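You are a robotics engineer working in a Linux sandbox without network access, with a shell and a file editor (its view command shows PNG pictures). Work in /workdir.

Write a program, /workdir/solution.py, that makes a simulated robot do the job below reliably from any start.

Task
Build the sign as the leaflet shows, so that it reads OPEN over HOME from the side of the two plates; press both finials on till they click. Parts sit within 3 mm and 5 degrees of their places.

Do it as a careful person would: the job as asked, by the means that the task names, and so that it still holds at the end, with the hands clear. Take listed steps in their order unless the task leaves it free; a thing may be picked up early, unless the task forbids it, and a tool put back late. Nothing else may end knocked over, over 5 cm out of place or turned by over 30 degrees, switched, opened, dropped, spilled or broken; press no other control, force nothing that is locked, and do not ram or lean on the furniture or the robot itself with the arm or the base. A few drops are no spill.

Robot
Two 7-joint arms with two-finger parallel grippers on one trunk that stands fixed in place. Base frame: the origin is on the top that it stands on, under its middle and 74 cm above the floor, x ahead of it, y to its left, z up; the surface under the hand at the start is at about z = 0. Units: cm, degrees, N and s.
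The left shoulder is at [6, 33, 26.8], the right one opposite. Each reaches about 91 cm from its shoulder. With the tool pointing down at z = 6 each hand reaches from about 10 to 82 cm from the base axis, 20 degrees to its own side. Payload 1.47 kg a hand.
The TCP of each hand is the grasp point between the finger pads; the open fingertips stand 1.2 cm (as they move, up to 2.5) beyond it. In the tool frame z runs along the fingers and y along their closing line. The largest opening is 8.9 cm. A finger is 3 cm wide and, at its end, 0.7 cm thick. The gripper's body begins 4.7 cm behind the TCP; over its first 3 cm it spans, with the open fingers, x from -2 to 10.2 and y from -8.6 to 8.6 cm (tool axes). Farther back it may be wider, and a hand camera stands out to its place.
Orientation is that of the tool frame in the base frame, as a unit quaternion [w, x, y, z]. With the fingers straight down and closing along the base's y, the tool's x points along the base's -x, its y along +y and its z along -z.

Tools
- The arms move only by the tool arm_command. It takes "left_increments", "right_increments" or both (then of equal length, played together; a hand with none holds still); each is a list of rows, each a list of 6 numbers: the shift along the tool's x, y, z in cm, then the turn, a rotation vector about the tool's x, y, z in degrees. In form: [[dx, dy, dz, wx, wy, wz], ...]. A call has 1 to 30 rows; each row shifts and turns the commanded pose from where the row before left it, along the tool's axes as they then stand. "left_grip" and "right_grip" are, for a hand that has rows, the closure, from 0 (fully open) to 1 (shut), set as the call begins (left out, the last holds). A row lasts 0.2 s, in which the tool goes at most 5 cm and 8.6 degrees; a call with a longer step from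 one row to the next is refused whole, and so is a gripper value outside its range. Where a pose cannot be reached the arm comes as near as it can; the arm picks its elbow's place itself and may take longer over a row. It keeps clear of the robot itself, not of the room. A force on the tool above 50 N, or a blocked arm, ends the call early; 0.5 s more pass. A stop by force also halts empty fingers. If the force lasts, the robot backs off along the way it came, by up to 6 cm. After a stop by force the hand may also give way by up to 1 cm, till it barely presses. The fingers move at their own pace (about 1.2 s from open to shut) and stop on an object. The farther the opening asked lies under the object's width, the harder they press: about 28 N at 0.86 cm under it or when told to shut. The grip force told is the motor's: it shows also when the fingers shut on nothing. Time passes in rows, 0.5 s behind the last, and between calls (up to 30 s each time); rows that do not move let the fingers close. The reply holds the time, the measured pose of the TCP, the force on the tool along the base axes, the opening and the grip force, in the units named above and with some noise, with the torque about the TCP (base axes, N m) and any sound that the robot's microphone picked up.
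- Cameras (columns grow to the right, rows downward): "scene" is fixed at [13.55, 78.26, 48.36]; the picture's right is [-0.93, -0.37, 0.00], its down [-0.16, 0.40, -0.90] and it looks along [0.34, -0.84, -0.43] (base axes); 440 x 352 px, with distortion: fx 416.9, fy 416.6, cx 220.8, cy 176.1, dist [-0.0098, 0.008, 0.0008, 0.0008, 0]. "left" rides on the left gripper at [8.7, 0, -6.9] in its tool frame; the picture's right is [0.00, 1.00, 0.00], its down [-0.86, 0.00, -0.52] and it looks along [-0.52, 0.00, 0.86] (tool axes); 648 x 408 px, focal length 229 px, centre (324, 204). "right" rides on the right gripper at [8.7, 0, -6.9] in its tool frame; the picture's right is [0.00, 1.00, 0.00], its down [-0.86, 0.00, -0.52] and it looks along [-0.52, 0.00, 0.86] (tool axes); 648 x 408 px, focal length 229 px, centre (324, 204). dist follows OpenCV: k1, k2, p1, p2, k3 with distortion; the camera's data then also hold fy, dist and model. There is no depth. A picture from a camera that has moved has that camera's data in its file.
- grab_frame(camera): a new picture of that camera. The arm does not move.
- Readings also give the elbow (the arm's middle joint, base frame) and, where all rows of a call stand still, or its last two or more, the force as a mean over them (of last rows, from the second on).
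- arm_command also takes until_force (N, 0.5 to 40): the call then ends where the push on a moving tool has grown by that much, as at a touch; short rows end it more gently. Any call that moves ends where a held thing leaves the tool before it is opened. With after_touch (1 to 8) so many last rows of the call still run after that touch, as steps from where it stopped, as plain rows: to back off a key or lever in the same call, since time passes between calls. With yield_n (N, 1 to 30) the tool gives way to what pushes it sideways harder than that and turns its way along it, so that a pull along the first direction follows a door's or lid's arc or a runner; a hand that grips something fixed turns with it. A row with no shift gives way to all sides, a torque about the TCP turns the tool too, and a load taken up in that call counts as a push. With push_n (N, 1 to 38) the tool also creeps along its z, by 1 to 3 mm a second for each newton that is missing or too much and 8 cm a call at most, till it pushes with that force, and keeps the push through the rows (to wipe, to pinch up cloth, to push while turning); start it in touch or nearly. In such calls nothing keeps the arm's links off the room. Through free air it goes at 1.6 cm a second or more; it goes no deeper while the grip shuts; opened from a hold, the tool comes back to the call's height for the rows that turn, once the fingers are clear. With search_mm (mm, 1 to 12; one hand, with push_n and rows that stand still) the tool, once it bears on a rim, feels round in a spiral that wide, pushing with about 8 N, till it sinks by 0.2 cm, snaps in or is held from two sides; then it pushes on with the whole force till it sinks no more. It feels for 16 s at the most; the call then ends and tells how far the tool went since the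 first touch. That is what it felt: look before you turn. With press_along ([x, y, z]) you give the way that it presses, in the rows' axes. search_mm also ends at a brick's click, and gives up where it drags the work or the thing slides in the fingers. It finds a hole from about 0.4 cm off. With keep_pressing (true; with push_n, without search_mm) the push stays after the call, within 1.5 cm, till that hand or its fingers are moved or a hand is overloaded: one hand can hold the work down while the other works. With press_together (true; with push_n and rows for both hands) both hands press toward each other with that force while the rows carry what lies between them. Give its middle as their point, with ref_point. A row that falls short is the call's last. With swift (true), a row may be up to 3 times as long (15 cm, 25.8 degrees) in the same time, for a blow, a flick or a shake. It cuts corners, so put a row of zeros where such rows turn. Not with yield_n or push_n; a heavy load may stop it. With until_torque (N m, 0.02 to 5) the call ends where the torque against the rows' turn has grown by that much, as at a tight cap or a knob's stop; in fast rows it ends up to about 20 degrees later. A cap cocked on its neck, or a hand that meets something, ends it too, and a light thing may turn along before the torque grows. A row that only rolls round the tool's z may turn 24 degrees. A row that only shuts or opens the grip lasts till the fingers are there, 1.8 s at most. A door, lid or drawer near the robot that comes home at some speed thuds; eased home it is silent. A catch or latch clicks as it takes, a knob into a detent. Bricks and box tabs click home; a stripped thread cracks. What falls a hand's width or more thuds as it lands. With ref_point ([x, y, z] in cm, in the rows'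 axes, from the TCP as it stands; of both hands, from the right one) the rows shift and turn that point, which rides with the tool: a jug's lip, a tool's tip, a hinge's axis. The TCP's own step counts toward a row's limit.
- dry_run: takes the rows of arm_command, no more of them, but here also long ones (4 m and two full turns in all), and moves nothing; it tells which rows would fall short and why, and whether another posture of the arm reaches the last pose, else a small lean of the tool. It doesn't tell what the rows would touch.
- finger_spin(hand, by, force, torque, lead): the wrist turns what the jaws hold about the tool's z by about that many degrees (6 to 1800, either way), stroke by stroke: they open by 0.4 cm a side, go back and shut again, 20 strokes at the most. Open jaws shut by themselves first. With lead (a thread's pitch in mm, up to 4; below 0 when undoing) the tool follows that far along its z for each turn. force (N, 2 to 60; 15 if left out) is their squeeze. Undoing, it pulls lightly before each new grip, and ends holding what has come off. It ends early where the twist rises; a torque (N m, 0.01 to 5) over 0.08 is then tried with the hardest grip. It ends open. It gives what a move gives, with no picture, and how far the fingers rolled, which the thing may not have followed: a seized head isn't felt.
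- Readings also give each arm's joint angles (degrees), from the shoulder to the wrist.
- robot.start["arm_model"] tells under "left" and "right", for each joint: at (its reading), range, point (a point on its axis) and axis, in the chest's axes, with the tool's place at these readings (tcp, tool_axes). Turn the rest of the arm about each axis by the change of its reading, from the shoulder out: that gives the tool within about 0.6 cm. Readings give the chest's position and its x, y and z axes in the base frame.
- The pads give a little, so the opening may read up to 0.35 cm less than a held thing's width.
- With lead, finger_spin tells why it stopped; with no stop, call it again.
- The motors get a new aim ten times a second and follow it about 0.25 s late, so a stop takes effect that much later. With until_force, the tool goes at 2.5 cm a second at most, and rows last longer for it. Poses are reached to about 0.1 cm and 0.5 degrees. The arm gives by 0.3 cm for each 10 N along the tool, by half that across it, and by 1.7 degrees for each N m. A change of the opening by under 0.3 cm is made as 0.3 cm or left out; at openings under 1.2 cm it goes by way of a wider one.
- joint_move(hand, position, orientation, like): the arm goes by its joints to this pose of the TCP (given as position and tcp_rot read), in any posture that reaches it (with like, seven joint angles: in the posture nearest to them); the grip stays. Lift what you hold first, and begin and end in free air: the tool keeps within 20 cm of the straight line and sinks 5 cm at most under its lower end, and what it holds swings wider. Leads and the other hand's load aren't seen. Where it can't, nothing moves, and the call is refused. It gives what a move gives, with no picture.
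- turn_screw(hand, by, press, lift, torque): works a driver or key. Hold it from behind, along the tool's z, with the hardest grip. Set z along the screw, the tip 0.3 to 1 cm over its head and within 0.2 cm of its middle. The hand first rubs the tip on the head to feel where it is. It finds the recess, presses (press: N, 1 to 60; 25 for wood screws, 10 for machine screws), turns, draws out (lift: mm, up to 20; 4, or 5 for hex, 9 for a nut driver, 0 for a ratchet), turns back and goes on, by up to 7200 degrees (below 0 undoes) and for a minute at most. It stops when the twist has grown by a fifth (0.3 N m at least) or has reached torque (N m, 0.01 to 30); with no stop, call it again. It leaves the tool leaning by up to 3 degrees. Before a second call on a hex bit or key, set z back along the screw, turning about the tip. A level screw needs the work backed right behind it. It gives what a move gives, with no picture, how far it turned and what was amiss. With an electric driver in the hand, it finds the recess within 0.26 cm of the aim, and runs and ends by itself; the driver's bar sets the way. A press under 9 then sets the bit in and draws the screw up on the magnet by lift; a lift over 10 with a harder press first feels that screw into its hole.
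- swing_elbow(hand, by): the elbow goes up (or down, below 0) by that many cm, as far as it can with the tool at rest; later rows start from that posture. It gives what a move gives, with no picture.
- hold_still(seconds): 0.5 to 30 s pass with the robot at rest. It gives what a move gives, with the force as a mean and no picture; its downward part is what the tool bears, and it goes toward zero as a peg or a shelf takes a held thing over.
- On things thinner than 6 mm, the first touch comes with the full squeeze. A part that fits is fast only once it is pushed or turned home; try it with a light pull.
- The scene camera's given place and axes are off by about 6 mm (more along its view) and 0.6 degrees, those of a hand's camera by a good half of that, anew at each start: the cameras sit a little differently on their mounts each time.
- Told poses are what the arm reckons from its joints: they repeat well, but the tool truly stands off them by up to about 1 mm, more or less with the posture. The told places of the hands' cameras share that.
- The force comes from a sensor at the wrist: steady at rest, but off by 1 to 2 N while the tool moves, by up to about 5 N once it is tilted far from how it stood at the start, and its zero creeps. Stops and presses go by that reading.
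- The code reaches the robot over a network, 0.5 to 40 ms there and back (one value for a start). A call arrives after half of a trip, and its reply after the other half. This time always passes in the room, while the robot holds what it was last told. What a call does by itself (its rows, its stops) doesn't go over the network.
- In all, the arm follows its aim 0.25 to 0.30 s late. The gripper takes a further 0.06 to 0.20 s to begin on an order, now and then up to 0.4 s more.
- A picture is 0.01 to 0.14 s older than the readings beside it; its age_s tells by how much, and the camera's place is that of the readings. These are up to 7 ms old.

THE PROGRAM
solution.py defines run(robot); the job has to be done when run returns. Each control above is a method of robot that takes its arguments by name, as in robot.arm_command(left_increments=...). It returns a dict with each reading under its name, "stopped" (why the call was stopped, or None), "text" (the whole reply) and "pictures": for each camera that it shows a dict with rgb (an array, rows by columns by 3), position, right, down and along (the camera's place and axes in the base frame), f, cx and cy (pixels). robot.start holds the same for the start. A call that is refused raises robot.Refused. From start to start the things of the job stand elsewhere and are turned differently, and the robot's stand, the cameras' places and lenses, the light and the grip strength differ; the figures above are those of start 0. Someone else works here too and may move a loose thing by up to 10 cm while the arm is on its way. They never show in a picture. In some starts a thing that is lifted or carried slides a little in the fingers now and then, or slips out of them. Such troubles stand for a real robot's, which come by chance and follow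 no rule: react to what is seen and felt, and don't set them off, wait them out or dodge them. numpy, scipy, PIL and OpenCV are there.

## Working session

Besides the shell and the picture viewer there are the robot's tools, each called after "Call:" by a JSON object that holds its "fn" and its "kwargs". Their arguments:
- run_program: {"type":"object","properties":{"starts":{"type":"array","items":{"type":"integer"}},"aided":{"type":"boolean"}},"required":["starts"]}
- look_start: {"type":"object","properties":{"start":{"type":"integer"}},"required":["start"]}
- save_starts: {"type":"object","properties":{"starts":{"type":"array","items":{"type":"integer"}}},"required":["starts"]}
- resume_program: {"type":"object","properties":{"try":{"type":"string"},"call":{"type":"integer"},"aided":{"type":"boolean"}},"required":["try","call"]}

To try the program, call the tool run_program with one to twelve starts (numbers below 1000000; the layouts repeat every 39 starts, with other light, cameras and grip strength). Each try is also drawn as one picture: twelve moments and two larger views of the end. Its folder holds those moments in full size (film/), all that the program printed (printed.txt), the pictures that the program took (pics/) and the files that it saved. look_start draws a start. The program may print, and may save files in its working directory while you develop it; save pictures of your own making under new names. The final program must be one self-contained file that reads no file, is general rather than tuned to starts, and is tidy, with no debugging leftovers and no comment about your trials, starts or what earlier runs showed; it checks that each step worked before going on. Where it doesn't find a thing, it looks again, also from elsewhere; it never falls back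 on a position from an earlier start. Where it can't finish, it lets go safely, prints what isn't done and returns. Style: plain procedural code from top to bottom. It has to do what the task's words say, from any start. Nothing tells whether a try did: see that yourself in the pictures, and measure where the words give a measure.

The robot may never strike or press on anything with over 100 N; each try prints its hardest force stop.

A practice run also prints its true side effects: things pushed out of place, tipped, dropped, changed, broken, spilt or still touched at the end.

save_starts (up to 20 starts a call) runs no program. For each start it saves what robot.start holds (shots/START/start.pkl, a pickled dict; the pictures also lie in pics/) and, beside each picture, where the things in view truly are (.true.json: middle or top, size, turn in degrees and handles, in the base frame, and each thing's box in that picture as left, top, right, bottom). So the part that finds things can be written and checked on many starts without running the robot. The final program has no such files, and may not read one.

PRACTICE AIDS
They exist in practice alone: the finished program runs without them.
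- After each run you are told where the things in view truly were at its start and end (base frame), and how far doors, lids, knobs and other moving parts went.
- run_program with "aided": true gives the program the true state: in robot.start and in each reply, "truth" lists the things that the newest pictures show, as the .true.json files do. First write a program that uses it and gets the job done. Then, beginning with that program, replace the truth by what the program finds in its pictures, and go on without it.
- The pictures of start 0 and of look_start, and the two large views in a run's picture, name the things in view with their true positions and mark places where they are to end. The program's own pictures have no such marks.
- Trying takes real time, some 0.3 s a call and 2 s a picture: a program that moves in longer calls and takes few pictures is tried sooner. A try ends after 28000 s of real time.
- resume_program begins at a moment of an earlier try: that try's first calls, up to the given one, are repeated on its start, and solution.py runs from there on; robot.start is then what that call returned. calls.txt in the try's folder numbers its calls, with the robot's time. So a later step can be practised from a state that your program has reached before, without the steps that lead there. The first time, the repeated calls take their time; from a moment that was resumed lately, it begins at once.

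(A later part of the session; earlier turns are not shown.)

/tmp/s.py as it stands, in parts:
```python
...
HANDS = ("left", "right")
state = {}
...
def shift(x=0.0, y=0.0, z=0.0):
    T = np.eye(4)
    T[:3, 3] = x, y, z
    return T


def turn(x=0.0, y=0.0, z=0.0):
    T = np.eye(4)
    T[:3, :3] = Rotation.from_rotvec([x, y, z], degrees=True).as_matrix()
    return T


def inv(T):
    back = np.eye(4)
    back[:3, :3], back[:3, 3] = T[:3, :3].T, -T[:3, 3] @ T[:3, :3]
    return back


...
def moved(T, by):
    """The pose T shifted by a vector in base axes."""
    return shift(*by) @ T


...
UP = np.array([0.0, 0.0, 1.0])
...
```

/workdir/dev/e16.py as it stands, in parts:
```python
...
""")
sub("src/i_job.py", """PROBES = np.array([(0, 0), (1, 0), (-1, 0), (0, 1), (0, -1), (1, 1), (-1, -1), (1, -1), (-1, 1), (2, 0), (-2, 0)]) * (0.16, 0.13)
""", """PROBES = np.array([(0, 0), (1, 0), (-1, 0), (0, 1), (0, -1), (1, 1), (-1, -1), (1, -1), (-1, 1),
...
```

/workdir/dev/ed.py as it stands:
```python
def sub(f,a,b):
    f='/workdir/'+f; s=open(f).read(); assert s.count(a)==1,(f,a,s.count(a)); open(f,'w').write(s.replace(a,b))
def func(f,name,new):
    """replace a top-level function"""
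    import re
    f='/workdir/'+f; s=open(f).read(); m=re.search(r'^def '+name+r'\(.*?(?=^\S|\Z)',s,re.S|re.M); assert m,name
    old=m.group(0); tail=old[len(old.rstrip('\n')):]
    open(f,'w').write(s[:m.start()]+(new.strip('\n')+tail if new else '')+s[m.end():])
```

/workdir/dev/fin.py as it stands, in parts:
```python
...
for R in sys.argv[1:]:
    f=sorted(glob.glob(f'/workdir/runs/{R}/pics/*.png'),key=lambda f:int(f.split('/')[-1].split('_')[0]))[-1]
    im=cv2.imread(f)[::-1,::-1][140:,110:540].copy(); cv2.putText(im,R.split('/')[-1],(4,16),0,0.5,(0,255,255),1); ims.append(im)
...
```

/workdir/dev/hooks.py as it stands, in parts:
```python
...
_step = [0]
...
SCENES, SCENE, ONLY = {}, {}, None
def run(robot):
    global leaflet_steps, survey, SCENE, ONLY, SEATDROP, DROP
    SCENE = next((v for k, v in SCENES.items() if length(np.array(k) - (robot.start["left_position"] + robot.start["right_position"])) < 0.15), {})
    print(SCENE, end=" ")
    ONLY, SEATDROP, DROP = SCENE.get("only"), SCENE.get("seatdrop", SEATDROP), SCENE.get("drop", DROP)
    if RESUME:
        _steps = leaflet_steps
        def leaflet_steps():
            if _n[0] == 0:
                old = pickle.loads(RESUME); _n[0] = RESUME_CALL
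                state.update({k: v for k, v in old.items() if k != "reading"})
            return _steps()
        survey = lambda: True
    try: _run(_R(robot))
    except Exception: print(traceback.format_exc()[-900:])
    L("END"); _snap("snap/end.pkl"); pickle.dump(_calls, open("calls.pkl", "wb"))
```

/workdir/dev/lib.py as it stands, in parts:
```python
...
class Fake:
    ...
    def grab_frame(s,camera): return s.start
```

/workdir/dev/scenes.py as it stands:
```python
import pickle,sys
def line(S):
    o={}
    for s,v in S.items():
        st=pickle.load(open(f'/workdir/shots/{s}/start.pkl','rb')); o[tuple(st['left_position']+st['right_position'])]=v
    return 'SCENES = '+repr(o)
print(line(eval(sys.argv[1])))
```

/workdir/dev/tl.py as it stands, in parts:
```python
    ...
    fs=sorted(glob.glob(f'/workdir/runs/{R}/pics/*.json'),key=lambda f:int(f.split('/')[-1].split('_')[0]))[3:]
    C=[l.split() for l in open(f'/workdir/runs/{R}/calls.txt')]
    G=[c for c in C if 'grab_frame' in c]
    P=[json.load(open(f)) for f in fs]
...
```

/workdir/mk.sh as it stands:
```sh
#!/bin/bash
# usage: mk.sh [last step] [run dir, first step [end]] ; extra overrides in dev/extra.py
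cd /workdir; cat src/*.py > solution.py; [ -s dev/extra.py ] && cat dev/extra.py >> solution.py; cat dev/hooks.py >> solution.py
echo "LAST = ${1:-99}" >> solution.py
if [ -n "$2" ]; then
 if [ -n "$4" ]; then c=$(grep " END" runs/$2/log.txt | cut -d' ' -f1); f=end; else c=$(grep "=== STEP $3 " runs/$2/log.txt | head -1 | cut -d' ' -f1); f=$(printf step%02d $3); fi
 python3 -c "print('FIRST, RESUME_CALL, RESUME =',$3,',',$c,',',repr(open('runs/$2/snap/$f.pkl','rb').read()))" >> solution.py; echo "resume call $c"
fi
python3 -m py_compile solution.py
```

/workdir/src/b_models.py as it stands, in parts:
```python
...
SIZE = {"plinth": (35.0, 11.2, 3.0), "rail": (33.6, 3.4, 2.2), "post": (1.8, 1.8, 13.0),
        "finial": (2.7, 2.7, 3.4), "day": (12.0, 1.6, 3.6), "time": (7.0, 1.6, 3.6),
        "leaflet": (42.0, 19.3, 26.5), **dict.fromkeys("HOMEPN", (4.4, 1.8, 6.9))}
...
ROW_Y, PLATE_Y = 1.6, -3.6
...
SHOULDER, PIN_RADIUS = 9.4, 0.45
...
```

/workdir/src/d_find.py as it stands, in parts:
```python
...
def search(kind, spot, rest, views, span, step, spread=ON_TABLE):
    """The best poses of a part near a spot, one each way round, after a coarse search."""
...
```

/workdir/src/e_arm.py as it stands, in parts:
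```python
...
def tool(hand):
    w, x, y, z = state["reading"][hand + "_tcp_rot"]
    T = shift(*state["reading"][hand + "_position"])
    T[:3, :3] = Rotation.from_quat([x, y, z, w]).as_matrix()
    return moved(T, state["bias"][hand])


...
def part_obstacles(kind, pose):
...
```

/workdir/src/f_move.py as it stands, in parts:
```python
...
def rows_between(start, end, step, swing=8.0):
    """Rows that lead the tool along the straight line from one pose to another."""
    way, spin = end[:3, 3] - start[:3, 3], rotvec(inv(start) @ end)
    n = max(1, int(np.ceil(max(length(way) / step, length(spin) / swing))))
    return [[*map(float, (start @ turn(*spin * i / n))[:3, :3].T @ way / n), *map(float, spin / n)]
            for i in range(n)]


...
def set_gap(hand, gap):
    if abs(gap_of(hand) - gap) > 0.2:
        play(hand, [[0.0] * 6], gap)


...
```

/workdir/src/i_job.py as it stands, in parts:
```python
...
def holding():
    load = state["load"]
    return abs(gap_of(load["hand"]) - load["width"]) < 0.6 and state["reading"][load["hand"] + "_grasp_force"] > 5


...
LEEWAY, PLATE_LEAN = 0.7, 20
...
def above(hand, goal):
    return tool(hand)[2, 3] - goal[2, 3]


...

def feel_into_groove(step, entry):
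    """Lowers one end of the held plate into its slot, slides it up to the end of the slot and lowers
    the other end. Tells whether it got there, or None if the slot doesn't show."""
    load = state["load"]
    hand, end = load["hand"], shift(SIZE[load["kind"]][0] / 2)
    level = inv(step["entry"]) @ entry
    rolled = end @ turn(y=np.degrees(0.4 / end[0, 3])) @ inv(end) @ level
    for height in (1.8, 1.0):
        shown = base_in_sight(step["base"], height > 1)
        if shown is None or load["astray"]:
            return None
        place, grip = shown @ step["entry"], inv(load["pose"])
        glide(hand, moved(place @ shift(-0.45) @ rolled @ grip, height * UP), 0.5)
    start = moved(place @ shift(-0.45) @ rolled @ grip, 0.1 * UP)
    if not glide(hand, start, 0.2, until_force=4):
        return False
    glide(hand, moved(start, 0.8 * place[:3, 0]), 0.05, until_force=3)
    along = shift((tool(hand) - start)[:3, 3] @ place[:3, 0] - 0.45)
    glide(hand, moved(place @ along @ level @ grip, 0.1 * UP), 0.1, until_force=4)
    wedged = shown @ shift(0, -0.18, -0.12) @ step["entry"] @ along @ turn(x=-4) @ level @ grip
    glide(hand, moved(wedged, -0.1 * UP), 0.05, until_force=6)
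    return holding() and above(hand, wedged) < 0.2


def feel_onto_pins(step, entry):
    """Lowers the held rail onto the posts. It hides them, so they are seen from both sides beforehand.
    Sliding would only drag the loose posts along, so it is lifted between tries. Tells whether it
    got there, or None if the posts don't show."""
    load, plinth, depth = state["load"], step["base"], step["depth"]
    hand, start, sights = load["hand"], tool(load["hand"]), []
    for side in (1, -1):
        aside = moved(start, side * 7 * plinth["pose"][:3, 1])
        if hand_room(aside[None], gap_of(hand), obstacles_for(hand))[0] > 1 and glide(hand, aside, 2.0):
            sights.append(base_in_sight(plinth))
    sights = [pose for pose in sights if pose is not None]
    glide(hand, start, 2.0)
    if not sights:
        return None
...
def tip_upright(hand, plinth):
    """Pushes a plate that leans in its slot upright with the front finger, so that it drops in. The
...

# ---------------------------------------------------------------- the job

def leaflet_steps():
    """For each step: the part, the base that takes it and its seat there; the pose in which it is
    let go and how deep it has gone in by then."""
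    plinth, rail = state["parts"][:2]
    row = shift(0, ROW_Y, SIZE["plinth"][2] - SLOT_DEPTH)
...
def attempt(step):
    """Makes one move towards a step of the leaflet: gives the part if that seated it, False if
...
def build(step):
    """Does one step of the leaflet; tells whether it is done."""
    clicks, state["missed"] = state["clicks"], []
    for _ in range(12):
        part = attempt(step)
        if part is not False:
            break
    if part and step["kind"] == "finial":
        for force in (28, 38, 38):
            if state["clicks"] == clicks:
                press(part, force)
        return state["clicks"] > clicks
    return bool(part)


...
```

View /workdir/view/p.png

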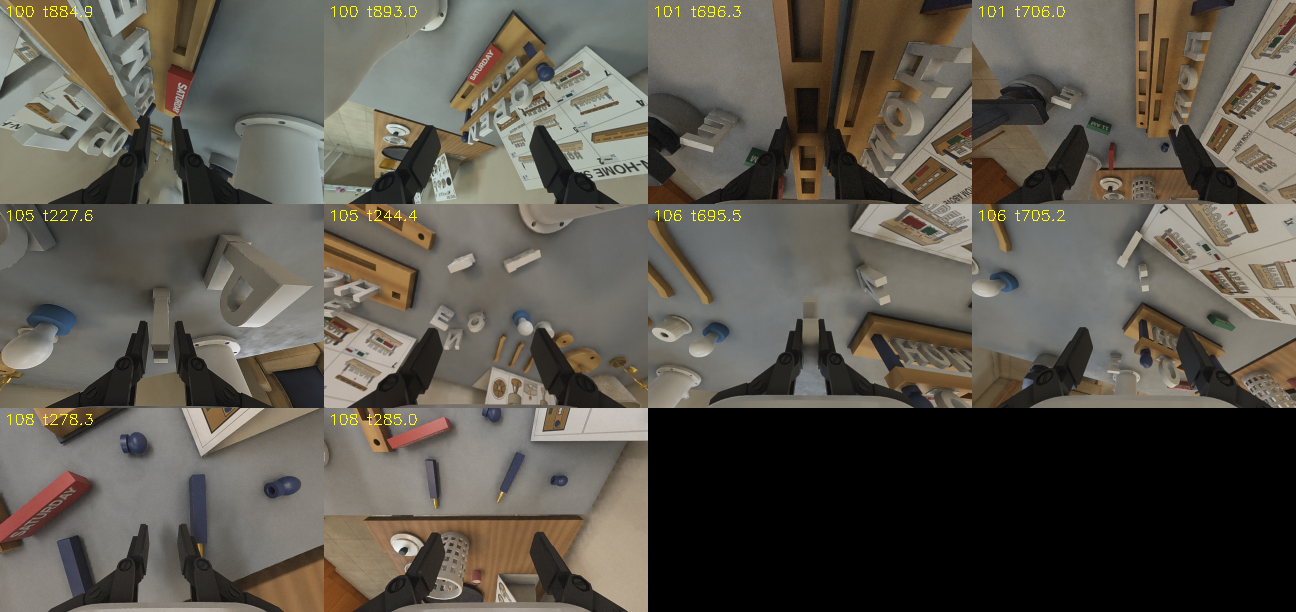

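```bash
cd /workdir; cat > dev/seq.py <<'EOF'
# seq.py RUN t0 t1 [every] [cols]
import glob,json,cv2,numpy as np,sys
R,t0,t1=sys.argv[1],float(sys.argv[2]),float(sys.argv[3]); ev=int(sys.argv[4]) if len(sys.argv)>4 else 1; n=int(sys.argv[5]) if len(sys.argv)>5 else 6
fs=sorted(glob.glob(f'/workdir/runs/{R}/pics/*.png'),key=lambda f:int(f.split('/')[-1].split('_')[0]))[3:]
G=[l.split() for l in open(f'/workdir/runs/{R}/calls.txt') if 'grab_frame' in l]
ims=[]
for f,g in [(f,g) for f,g in zip(fs,G) if t0<=float(g[1])<=t1][::ev]:
    im=cv2.resize(cv2.imread(f),None,fx=2.3/n,fy=2.3/n,interpolation=cv2.INTER_AREA); cv2.putText(im,f"{g[1]} {f.split('_')[-1][0]}",(4,14),0,0.45,(0,255,255),1); ims.append(im)
print(len(ims))
while len(ims)%n: ims.append(ims[0]*0)
cv2.imwrite('/workdir/view/p.png',np.concatenate([np.concatenate(ims[i:i+n],1) for i in range(0,len(ims),n)],0))
EOF
python3 dev/seq.py 038_start100 860 1510 2 6
```

```text
33
```

View /workdir/view/p.png

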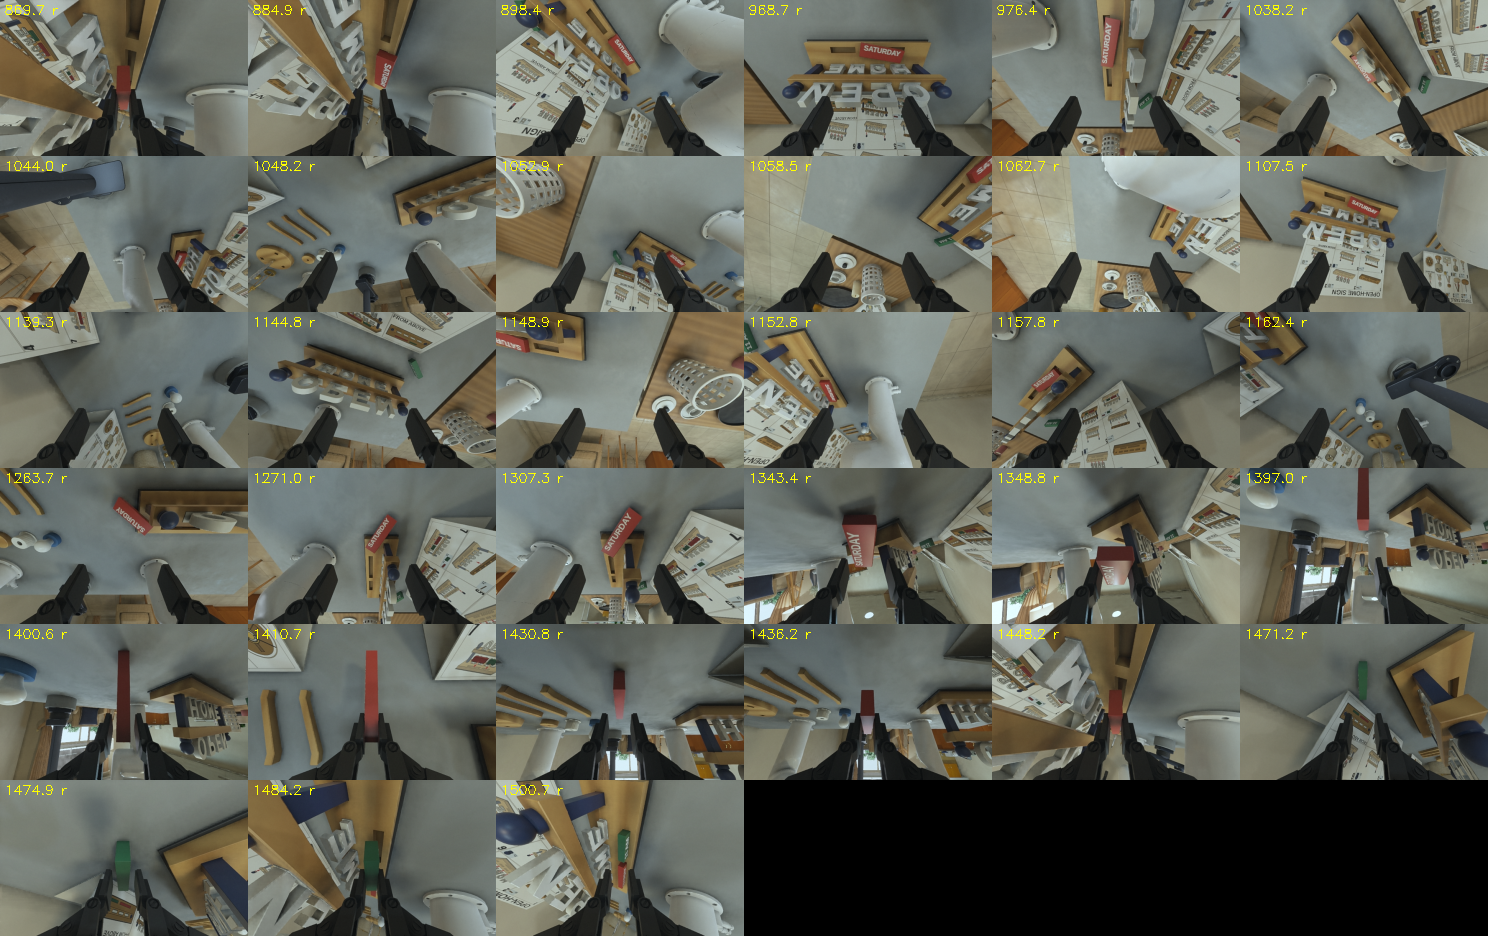

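```bash
cd /workdir; python3 dev/seq.py 038_start100 835 900 1 4; awk '$2>=850 && $2<=895' runs/038_start100/calls.txt | awk '{printf "%s:%s%s ",$1,$2,substr($4,1,1)}'; echo;  awk '$2>=1440 && $2<=1462' runs/038_start100/calls.txt | awk '{printf "%s:%s%s ",$1,$2,substr($4,1,1)}'
```

```text
9
457:850.0j 458:850.0g 459:851.5a 460:851.6g 461:853.8a 462:853.9g 463:855.4a 464:857.1a 465:857.2g 466:864.2j 467:867.5j 468:868.5j 469:869.6j 470:869.7g 471:871.4a 472:871.4g 473:872.9a 474:874.5a 475:877.6a 476:879.0a 477:880.1a 478:881.1a 479:883.1a 480:884.8a 481:884.9g 482:887.6a 483:889.1j 484:890.1j 485:893.0j 486:893.0g 
649:1441.9j 650:1444.3j 651:1445.4j 652:1446.5j 653:1446.5g 654:1448.2a 655:1448.2g 656:1449.6a 657:1451.1a 658:1454.4a 659:1455.8a 660:1457.7a 661:1458.6a 662:1460.4a 663:1462.0a 
```

View /workdir/view/p.png

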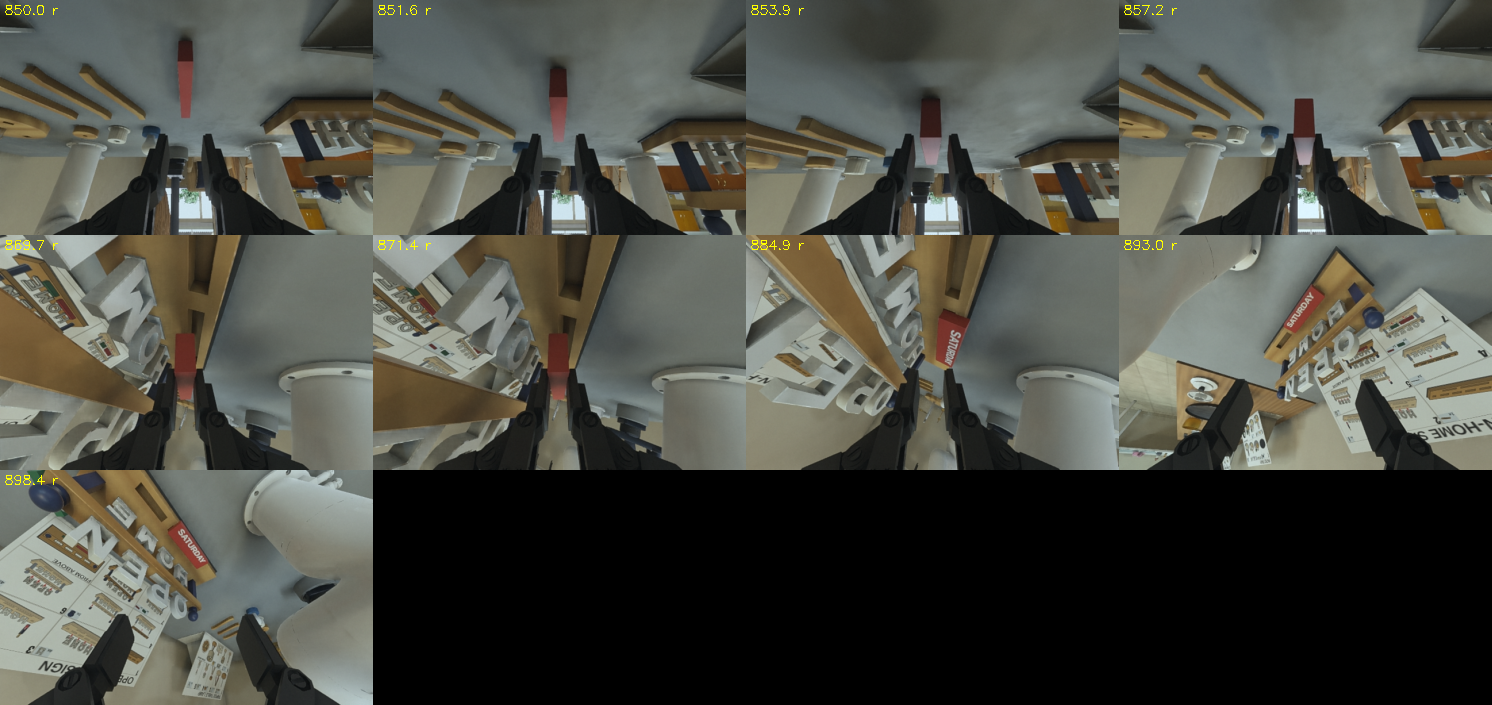

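```bash
cd /workdir; for r in 033 034 035 036; do echo -n "$r: "; cat runs/${r}_start*/log.txt 2>/dev/null | grep -E "confirm (day|time)" | awk '{print ($6=="False"?"F":"T")}' | sort | uniq -c | tr '\n' ' '; cat runs/${r}_start*/log.txt 2>/dev/null| grep -c "feel_into_groove False"; done; python3 - <<'EOF'
import glob,re
for f in sorted(glob.glob('/workdir/runs/03[56]_start*/log.txt')):
    L=open(f).read().split('\n'); o=[]
    for i,l in enumerate(L):
        if 'feel_into_groove' in l:
            ab=re.search(r'above \[(.*)\]',L[i-1]); w=L[i-2]
            F=re.search(r'F (\[.*?\])',w)
            o.append(f"{l.split()[-1][0]} {ab and ab.group(1).split()} {'stop' if 'stop: None' not in w else 'ran'}"+''.join('S' if 'stop: None' not in x else '-' for x in L[i-5:i-2]))
    print(f.split('/')[-2][-7:],' | '.join(o).replace("'",""))
EOF
```

```text
033:       8 T 0
034: 0
035:      14 T 1
036:      20 T 1
start83 T [0.03, 0.02, -0.15] ran-S- | T [0.03, -0.06, -0.02] ran-S-
start84 T [0.02, 0.03, -0.03] ran-S- | T [0.05, -0.01, -0.11] ran-S-
start85 
start86 
start87 
start88 F [-0.16, -0.07, 0.23] stop-SS | T [-0.13, -0.02, 0.14] stop-SS | T [-0.02, 0.05, -0.04] stop-S-
start89 T [-0.02, -0.03, -0.01] ran-S- | T [-0.02, -0.05, 0.01] ran-S-
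start90 T [-0.12, 0.01, 0.13] stop-S- | T [0.03, 0.01, 0.01] ran-S-
start91 T [-0.07, 0.02, 0.1] stop-S- | T [0.07, -0.01, -0.03] ran-S-
start92 T [0.06, 0.01, -0.07] ran-S- | T [0.03, 0.01, -0.03] ran-S-
start85 T [0.01, 0.03, -0.] ran-S- | T [0.06, -0., -0.01] ran-S-
start86 T [0.02, -0., -0.04] ran-S- | T [0., -0.01, -0.02] ran---
start87 T [0.08, 0.06, -0.06] ran-S- | F None stopSSS | T [0.04, 0.02, -0.06] ran-S-
start93 T [-0.03, -0.03, -0.04] ran-S- | T [-0.1, 0.03, -0.01] stop-S-
start94 T [-0.05, 0.02, 0.14] stop-S- | T [-0.09, 0., 0.05] stop-S-
start95 T [-0.01, 0.06, -0.04] ran-S- | T [0.03, 0.02, -0.04] ran-S-
start96 T [-0.1, 0.04, 0.1] stop-SS | T [0.06, -0.03, 0.05] ran-S-
start97 T [0., 0.01, -0.09] ran-S- | T [-0.01, 0.01, 0.07] stop-S-
start98 T [0., 0.04, -0.01] stop-S- | T [-0.01, -0.02, -0.02] stop-S-
start99 T [0.04, -0.03, -0.] ran-S- | T [0.07, -0.05, -0.01] ran-S-
```

```bash
cd /workdir; cat > solution.py <<'EOF'
import numpy as np
def show(tag, r, robot):
    print(tag, r["right_position"], r["right_tcp_rot"], "F", r["right_contact_force"], "gap", r["right_finger_gap"], "stop", bool(r.get("stopped")))
    p = robot.grab_frame(camera="right")
    print("   ", [{k: t[k] for k in t if k not in ("box", "name", "size")} for t in p["truth"] if "day" in t["name"] or "plinth" in t["name"]])
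def run(robot):
    show("wedged", robot.start, robot)
    show("open", robot.arm_command(right_increments=[[0.0] * 6], right_grip=float(np.interp(2.2, (0, 1.81, 3.59), (1, 0.8, 0.6)))), robot)
    show("wait", robot.hold_still(seconds=1.0), robot)
EOF
```

```text
(no output)
```

Call:
{"fn": "resume_program", "kwargs": {"try": "038_start100", "call": 477, "aided": true}}

```text
start 100: the program ran to its end; ended at 883 s after 5 calls; force stops 0; side effects: sign day is still touched; picture: runs/039_start100/film.png
truly, at the start (base frame, cm): sign plinth middle [29.9, -41.3, 1.5], turned -90.0 degrees; letter rail middle [17.0, -40.0, 1.1], turned -99.0 degrees; block letter middle [28.5, -10.0, 3.4], turned 55.0 degrees; block letter middle [39.6, -4.0, 3.4], turned -84.0 degrees; block letter middle [40.7, -18.5, 3.4], turned -95.0 degrees; block letter middle [3.2, -7.7, 3.4], turned 163.0 degrees; block letter middle [20.8, -16.7, 3.4], turned 154.0 degrees; block letter middle [17.2, -9.7, 3.4], turned 70.0 degrees; block letter middle [2.6, -48.3, 3.4], turned -162.0 degrees; block letter middle [33.0, -16.5, 3.4], turned -132.0 degrees; sign post middle [41.4, -73.9, 0.9], turned 101.0 degrees; sign post middle [25.7, -72.3, 0.9], turned 65.0 degrees; day plate middle [6.9, -65.6, 1.8], turned 118.0 degrees; time plate middle [41.0, -60.3, 1.8], turned -125.0 degrees; ball finial middle [15.2, -77.9, 1.3], turned -122.0 degrees; ball finial middle [41.0, -53.2, 1.3], turned 58.0 degrees
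truly, at the end (base frame, cm): sign plinth middle [29.9, -41.3, 1.5], turned -90.0 degrees; letter rail middle [31.6, -41.4, 11.9], turned -90.0 degrees; block letter middle [31.5, -32.0, 4.8], turned 90.0 degrees; block letter middle [31.5, -38.2, 4.8], turned -90.0 degrees; block letter middle [31.5, -44.4, 4.8], turned 90.0 degrees; block letter middle [31.6, -44.5, 14.8], turned -90.0 degrees; block letter middle [31.5, -32.1, 14.8], turned -90.0 degrees; block letter middle [31.6, -38.3, 14.8], turned -90.0 degrees; block letter middle [31.5, -50.6, 4.8], turned -90.0 degrees; block letter middle [31.6, -50.6, 14.8], turned -90.0 degrees; sign post middle [31.5, -56.3, 7.9], turned 91.0 degrees; sign post middle [31.5, -26.3, 7.9], turned -90.0 degrees; day plate middle [25.8, -36.8, 4.4], turned 90.0 degrees; time plate middle [41.0, -60.3, 1.8], turned -125.0 degrees; ball finial middle [31.5, -26.3, 14.8], turned 30.0 degrees; ball finial middle [31.5, -56.3, 14.8], turned -28.0 degrees
wedged [24.75, -41.24, 7.99] [-0.292, 0.704, -0.643, -0.071] F [0.1, 0.2, -0.5] gap 1.6 stop True
    [{'centre': [29.9, -41.3, 1.5], 'yaw': -90.0, 'tilt': 0, 'foot_top_z': [0.0, 3.0]}, {'centre': [26.0, -36.8, 4.5], 'yaw': 90.0, 'tilt': 19, 'foot_top_z': [2.5, 6.5]}]
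open [24.75, -41.23, 7.99] [-0.289, 0.704, -0.644, -0.074] F [-0.1, 0.2, -0.5] gap 2.2 stop False
    [{'centre': [29.9, -41.3, 1.5], 'yaw': -90.0, 'tilt': 0, 'foot_top_z': [0.0, 3.0]}, {'centre': [25.8, -36.8, 4.4], 'yaw': 90.0, 'tilt': 24, 'foot_top_z': [2.4, 6.4]}]
wait [24.75, -41.23, 7.99] [-0.289, 0.704, -0.644, -0.074] F [-0.1, 0.3, -0.6] gap 2.2 stop False
    [{'centre': [29.9, -41.3, 1.5], 'yaw': -90.0, 'tilt': 0, 'foot_top_z': [0.0, 3.0]}, {'centre': [25.8, -36.8, 4.4], 'yaw': 90.0, 'tilt': 24, 'foot_top_z': [2.4, 6.4]}]
```

```bash
cd /workdir; cat src/*.py > solution.py; cat >> solution.py <<'EOF'
def show(tag):
    r = state["reading"]
    p = state["robot"].grab_frame(camera="right")
    t = [t for t in p["truth"] if "day" in t["name"]][0]
    print(tag, r["right_position"], "F", r["right_contact_force"], (r.get("stopped") or "")[:60], "|", t["centre"], t["yaw"], t["tilt"], t["foot_top_z"])
def run(robot):
    state.update(robot=robot, reading=robot.start, arm_model=robot.start["arm_model"], chest=np.array(robot.start["chest position"]), leaflet=None, sides=(-44, 46), parts=[], seated=[],
                 load=None, missed=[], clicks=0, aimed=dict.fromkeys(HANDS, np.eye(4)), camera_error=dict.fromkeys(HANDS, np.eye(4)), bias=dict.fromkeys(HANDS, np.zeros(3)))
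    plinth = shift(29.9, -41.3) @ turn(z=-90)
    set_gap("right", 2.2); show("open")
    global glide
    _g = glide
    def glide(hand, goal, step, **o):
        print("goal", goal[:3, 3].round(2), "rows", len(rows_between(tool(hand), goal, step)))
        r = _g(hand, goal, step, **o); print([l for l in state["reading"]["text"].split("\n") if "short" in l or "stopped" in l]); return r
    tip_upright("right", plinth); show("tip")
    glide = _g
    for k in range(4):
        glide("right", moved(tool("right"), UP * 0.6 - 0.3 * tool("right")[:3, 2]), 0.5); show("up")
EOF
```

```text
(no output)
```

Call:
{"fn": "resume_program", "kwargs": {"try": "038_start100", "call": 477, "aided": true}}

```text
start 100: the program ran to its end; ended at 887 s after 12 calls; force stops 0; side effects: none; picture: runs/040_start100/film.png
truly, at the start (base frame, cm): sign plinth middle [29.9, -41.3, 1.5], turned -90.0 degrees; letter rail middle [17.0, -40.0, 1.1], turned -99.0 degrees; block letter middle [28.5, -10.0, 3.4], turned 55.0 degrees; block letter middle [39.6, -4.0, 3.4], turned -84.0 degrees; block letter middle [40.7, -18.5, 3.4], turned -95.0 degrees; block letter middle [3.2, -7.7, 3.4], turned 163.0 degrees; block letter middle [20.8, -16.7, 3.4], turned 154.0 degrees; block letter middle [17.2, -9.7, 3.4], turned 70.0 degrees; block letter middle [2.6, -48.3, 3.4], turned -162.0 degrees; block letter middle [33.0, -16.5, 3.4], turned -132.0 degrees; sign post middle [41.4, -73.9, 0.9], turned 101.0 degrees; sign post middle [25.7, -72.3, 0.9], turned 65.0 degrees; day plate middle [6.9, -65.6, 1.8], turned 118.0 degrees; time plate middle [41.0, -60.3, 1.8], turned -125.0 degrees; ball finial middle [15.2, -77.9, 1.3], turned -122.0 degrees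; ball finial middle [41.0, -53.2, 1.3], turned 58.0 degrees
truly, at the end (base frame, cm): sign plinth middle [29.9, -41.3, 1.5], turned -90.0 degrees; letter rail middle [31.6, -41.4, 11.9], turned -90.0 degrees; block letter middle [31.5, -32.0, 4.8], turned 90.0 degrees; block letter middle [31.5, -38.2, 4.8], turned -90.0 degrees; block letter middle [31.5, -44.4, 4.8], turned 90.0 degrees; block letter middle [31.6, -44.5, 14.8], turned -90.0 degrees; block letter middle [31.5, -32.1, 14.8], turned -90.0 degrees; block letter middle [31.6, -38.3, 14.8], turned -90.0 degrees; block letter middle [31.5, -50.6, 4.8], turned -90.0 degrees; block letter middle [31.6, -50.6, 14.8], turned -90.0 degrees; sign post middle [31.5, -56.3, 7.9], turned 91.0 degrees; sign post middle [31.5, -26.3, 7.9], turned -90.0 degrees; day plate middle [25.3, -36.8, 3.8], turned 90.0 degrees; time plate middle [41.0, -60.3, 1.8], turned -125.0 degrees; ball finial middle [31.5, -26.3, 14.8], turned 30.0 degrees; ball finial middle [31.5, -56.3, 14.8], turned -28.0 degrees
open [24.75, -41.24, 7.99] F [-0.1, 0.3, -0.3]  | [25.8, -36.8, 4.4] 91.0 25 [2.4, 6.4]
goal [ 25.34 -41.24   7.73] rows 7
[]
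tip [25.36, -41.25, 7.71] F [-0.1, 0.1, -0.3]  | [26.2, -36.8, 4.6] 94.0 21 [2.4, 6.7]
up [25.23, -41.45, 8.57] F [0.1, 0.3, -0.5]  | [26.3, -36.8, 4.6] 95.0 19 [2.5, 6.8]
up [25.11, -41.59, 9.38] F [-0.1, 0.3, -0.3]  | [26.3, -36.8, 4.6] 95.0 21 [2.4, 6.8]
up [24.92, -41.74, 10.18] F [0.2, 0.1, -0.4]  | [25.3, -36.8, 3.8] 90.0 90 [3.0, 4.6]
up [24.71, -41.96, 11.03] F [0.2, 0.4, -0.3]  | [25.3, -36.8, 3.8] 90.0 90 [3.0, 4.6]
```

```bash
cd /workdir; cat src/*.py > solution.py; cat >> solution.py <<'EOF'
def show(tag):
    r = state["reading"]
    p = state["robot"].grab_frame(camera="right")
    t = [t for t in p["truth"] if "day" in t["name"]][0]
    print(tag, r["right_position"], "F", r["right_contact_force"], r["right_finger_gap"], (r.get("stopped") or "")[:18], "|", t["centre"], t["yaw"], t["tilt"], t["foot_top_z"])
def run(robot):
    state.update(robot=robot, reading=robot.start, arm_model=robot.start["arm_model"], chest=np.array(robot.start["chest position"]), leaflet=None, sides=(-44, 46), parts=[], seated=[],
                 load=None, missed=[], clicks=0, aimed=dict.fromkeys(HANDS, np.eye(4)), camera_error=dict.fromkeys(HANDS, np.eye(4)), bias=dict.fromkeys(HANDS, np.zeros(3)))
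    plinth, h = shift(29.9, -41.3) @ turn(z=-90), "right"
    rim = plinth @ shift(0, PLATE_Y - 0.85, 3)
    glide(h, rim @ shift(0, 0.05, 0.1) @ turn(x=1.5) @ inv(rim) @ tool(h), 0.1); show("back")
    glide(h, moved(tool(h), -0.45 * plinth[:3, 1]), 0.05, until_force=3); show("front")
    glide(h, rim @ turn(x=-4) @ inv(rim) @ tool(h), 0.05, until_force=6); show("pivot")
    glide(h, moved(tool(h), (plinth @ turn(x=16))[:3, 2] * -0.3), 0.05, until_force=6); show("down")
    set_gap("right", 2.2); show("open")
    tip_upright("right", plinth); show("tip")
    glide("right", moved(tool("right"), UP * 2 - tool("right")[:3, 2]), 0.5); show("up")
EOF
```

```text
(no output)
```

Call:
{"fn": "resume_program", "kwargs": {"try": "038_start100", "call": 477, "aided": true}}

```text
start 100: the program ran to its end; ended at 892 s after 14 calls; force stops 0; side effects: none; picture: runs/041_start100/film.png
truly, at the start (base frame, cm): sign plinth middle [29.9, -41.3, 1.5], turned -90.0 degrees; letter rail middle [17.0, -40.0, 1.1], turned -99.0 degrees; block letter middle [28.5, -10.0, 3.4], turned 55.0 degrees; block letter middle [39.6, -4.0, 3.4], turned -84.0 degrees; block letter middle [40.7, -18.5, 3.4], turned -95.0 degrees; block letter middle [3.2, -7.7, 3.4], turned 163.0 degrees; block letter middle [20.8, -16.7, 3.4], turned 154.0 degrees; block letter middle [17.2, -9.7, 3.4], turned 70.0 degrees; block letter middle [2.6, -48.3, 3.4], turned -162.0 degrees; block letter middle [33.0, -16.5, 3.4], turned -132.0 degrees; sign post middle [41.4, -73.9, 0.9], turned 101.0 degrees; sign post middle [25.7, -72.3, 0.9], turned 65.0 degrees; day plate middle [6.9, -65.6, 1.8], turned 118.0 degrees; time plate middle [41.0, -60.3, 1.8], turned -125.0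 degrees; ball finial middle [15.2, -77.9, 1.3], turned -122.0 degrees; ball finial middle [41.0, -53.2, 1.3], turned 58.0 degrees
truly, at the end (base frame, cm): sign plinth middle [29.9, -41.3, 1.5], turned -90.0 degrees; letter rail middle [31.6, -41.4, 11.9], turned -90.0 degrees; block letter middle [31.5, -32.0, 4.8], turned 90.0 degrees; block letter middle [31.5, -38.2, 4.8], turned -90.0 degrees; block letter middle [31.5, -44.4, 4.8], turned 90.0 degrees; block letter middle [31.6, -44.5, 14.8], turned -90.0 degrees; block letter middle [31.5, -32.1, 14.8], turned -90.0 degrees; block letter middle [31.6, -38.3, 14.8], turned -90.0 degrees; block letter middle [31.5, -50.6, 4.8], turned -90.0 degrees; block letter middle [31.6, -50.6, 14.8], turned -90.0 degrees; sign post middle [31.5, -56.3, 7.9], turned 91.0 degrees; sign post middle [31.5, -26.3, 7.9], turned -90.0 degrees; day plate middle [26.3, -36.8, 3.2], turned 90.0 degrees; time plate middle [41.0, -60.3, 1.8], turned -125.0 degrees; ball finial middle [31.5, -26.3, 14.8], turned 30.0 degrees; ball finial middle [31.5, -56.3, 14.8], turned -28.0 degrees
back [24.64, -41.24, 8.07] F [0.2, 0.3, -0.9] 1.6  | [25.9, -36.8, 4.6] 90.0 20 [2.6, 6.6]
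front [24.44, -41.26, 8.06] F [1.1, 0.2, -0.2] 1.6 stopped in row 8 ( | [25.7, -36.8, 4.6] 90.0 20 [2.6, 6.6]
pivot [24.82, -41.25, 8.12] F [2.7, 0.4, -0.3] 1.6  | [25.8, -36.8, 4.6] 90.0 16 [2.6, 6.5]
down [24.9, -41.22, 7.9] F [0.7, -2.3, 0.5] 1.6  | [25.9, -36.8, 4.3] 90.0 16 [2.4, 6.3]
open [24.84, -41.18, 7.76] F [-0.3, 0.1, -0.3] 2.2  | [25.9, -36.8, 4.3] 90.0 16 [2.4, 6.3]
tip [25.35, -41.13, 7.48] F [-0.5, 0.1, -0.2] 2.2  | [26.4, -36.8, 3.2] 90.0 2 [1.4, 5.1]
up [24.92, -41.55, 10.23] F [0.0, 0.4, -0.5] 2.2  | [26.3, -36.8, 3.2] 90.0 0 [1.4, 5.0]
```

```bash
cd /workdir/dev; cat > e17.py <<'EOF'
from ed import *
func("src/i_job.py","feel_into_groove",'''
def feel_into_groove(step, entry):
    """Lowers one end of the held plate into its slot, slides it up to the end of the slot and lowers
    the other end. Tells whether it got there, or None if the slot doesn't show."""
    load = state["load"]
    hand, end = load["hand"], shift(SIZE[load["kind"]][0] / 2)
    level = inv(step["entry"]) @ entry
    rolled = end @ turn(y=np.degrees(0.4 / end[0, 3])) @ inv(end) @ level
    for height in (1.8, 1.0):
        shown = base_in_sight(step["base"], height > 1)
        if shown is None or load["astray"]:
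            return None
        place, grip = shown @ step["entry"], inv(load["pose"])
        glide(hand, moved(place @ shift(-0.45) @ rolled @ grip, height * UP), 0.5)
    start = moved(place @ shift(-0.45) @ rolled @ grip, 0.1 * UP)
    if not glide(hand, start, 0.2, until_force=4):
        return False
    glide(hand, moved(start, 0.8 * place[:3, 0]), 0.05, until_force=3)
    along = shift((tool(hand) - start)[:3, 3] @ place[:3, 0] - 0.45)
    lowered = moved(place @ along @ level @ grip, 0.1 * UP)
    glide(hand, lowered, 0.1, until_force=4)
    return wedge_in(hand, shown, lowered) and holding()


def wedge_in(hand, plinth, lowered):
    """Draws the leaning plate against the front rim of its slot, turns it about that rim till its back
    edge is over the slot, and slides it down. Tells whether it met the rim and went down."""
    back, front_rim = plinth[:3, 1], plinth @ shift(0, PLATE_Y - 0.85, SIZE["plinth"][2])
    if glide(hand, moved(tool(hand), -0.7 * back), 0.05, until_force=3):
        return False
    drawn = moved(lowered, ((tool(hand) - lowered)[:3, 3] @ back) * back)
    turned = front_rim @ turn(x=-4) @ inv(front_rim) @ drawn
    wedged = moved(turned, -0.3 * (plinth @ turn(x=PLATE_LEAN - 4))[:3, 2])
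    for goal in (turned, wedged):
        glide(hand, goal, 0.05, until_force=6)
    return above(hand, wedged) < 0.25
''')
sub("src/i_job.py","""    for _ in range(12):
        part = attempt(step)""","""    for _ in range(MOVES_PER_STEP):
        part = attempt(step)""")
sub("src/i_job.py","""# ---------------------------------------------------------------- the job

""","""# ---------------------------------------------------------------- the job

MOVES_PER_STEP = 30


""")
EOF
python3 e17.py; cd ..; ./mk.sh; cat > dev/platehook.py <<'EOF'
_obstacles_for = obstacles_for
def obstacles_for(hand, but=None, alone=False):
    found = _obstacles_for(hand, but, alone)
    if _step[0] >= 14:
        P = state["parts"][0]["pose"]; rail = P @ shift(0, ROW_Y, 1.4 + SHOULDER)
        for s in leaflet_steps()[:13]:
            found += part_obstacles(s["kind"], (P if s["base"] is state["parts"][0] else rail) @ s["seat"])
    return found
_bis, _fig, _err = base_in_sight, feel_into_groove, [np.eye(4)]
def base_in_sight(base, clear=True):
    r = _bis(base, clear)
    return r if r is None else r @ _err[0]
def feel_into_groove(step, entry):
    e = SCENE["err"].pop(0) if SCENE["err"] else (0, 0); _err[0] = shift(0, *e)
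    r = _fig(step, entry); h = state["load"]["hand"]
    state["robot"].grab_frame(camera=h); t = [t for t in state["truth"] if step["kind"] in t["name"]]
    print(step["kind"], e, r, t and (t[0]["tilt"], t[0]["foot_top_z"][0]), end="; ")
    return r
_confirm = confirm
def confirm(part, *a):
    r = _confirm(part, *a); print("->", bool(r), end=" | "); return r
EOF
cat dev/platehook.py >> solution.py; sed -i 's/    print(SCENE, end=" ")//' solution.py
python3 - >> solution.py <<'EOF'
import subprocess
E=[(0.1,0),(-0.1,0),(0,0.1),(0,-0.1),(0.1,-0.1),(-0.1,0.1),(0.1,0.1),(-0.1,-0.1),(0,0),(0.15,0)]
S={s:{"only":[14,15],"err":[E[i],E[(i+5)%10]]} for i,s in enumerate([22,4,7,10,12,13,19,20,29,30])}
print(subprocess.check_output(['python3','/workdir/dev/scenes.py',repr(S)]).decode())
EOF
python3 -m py_compile solution.py
```

```text
(no output)
```

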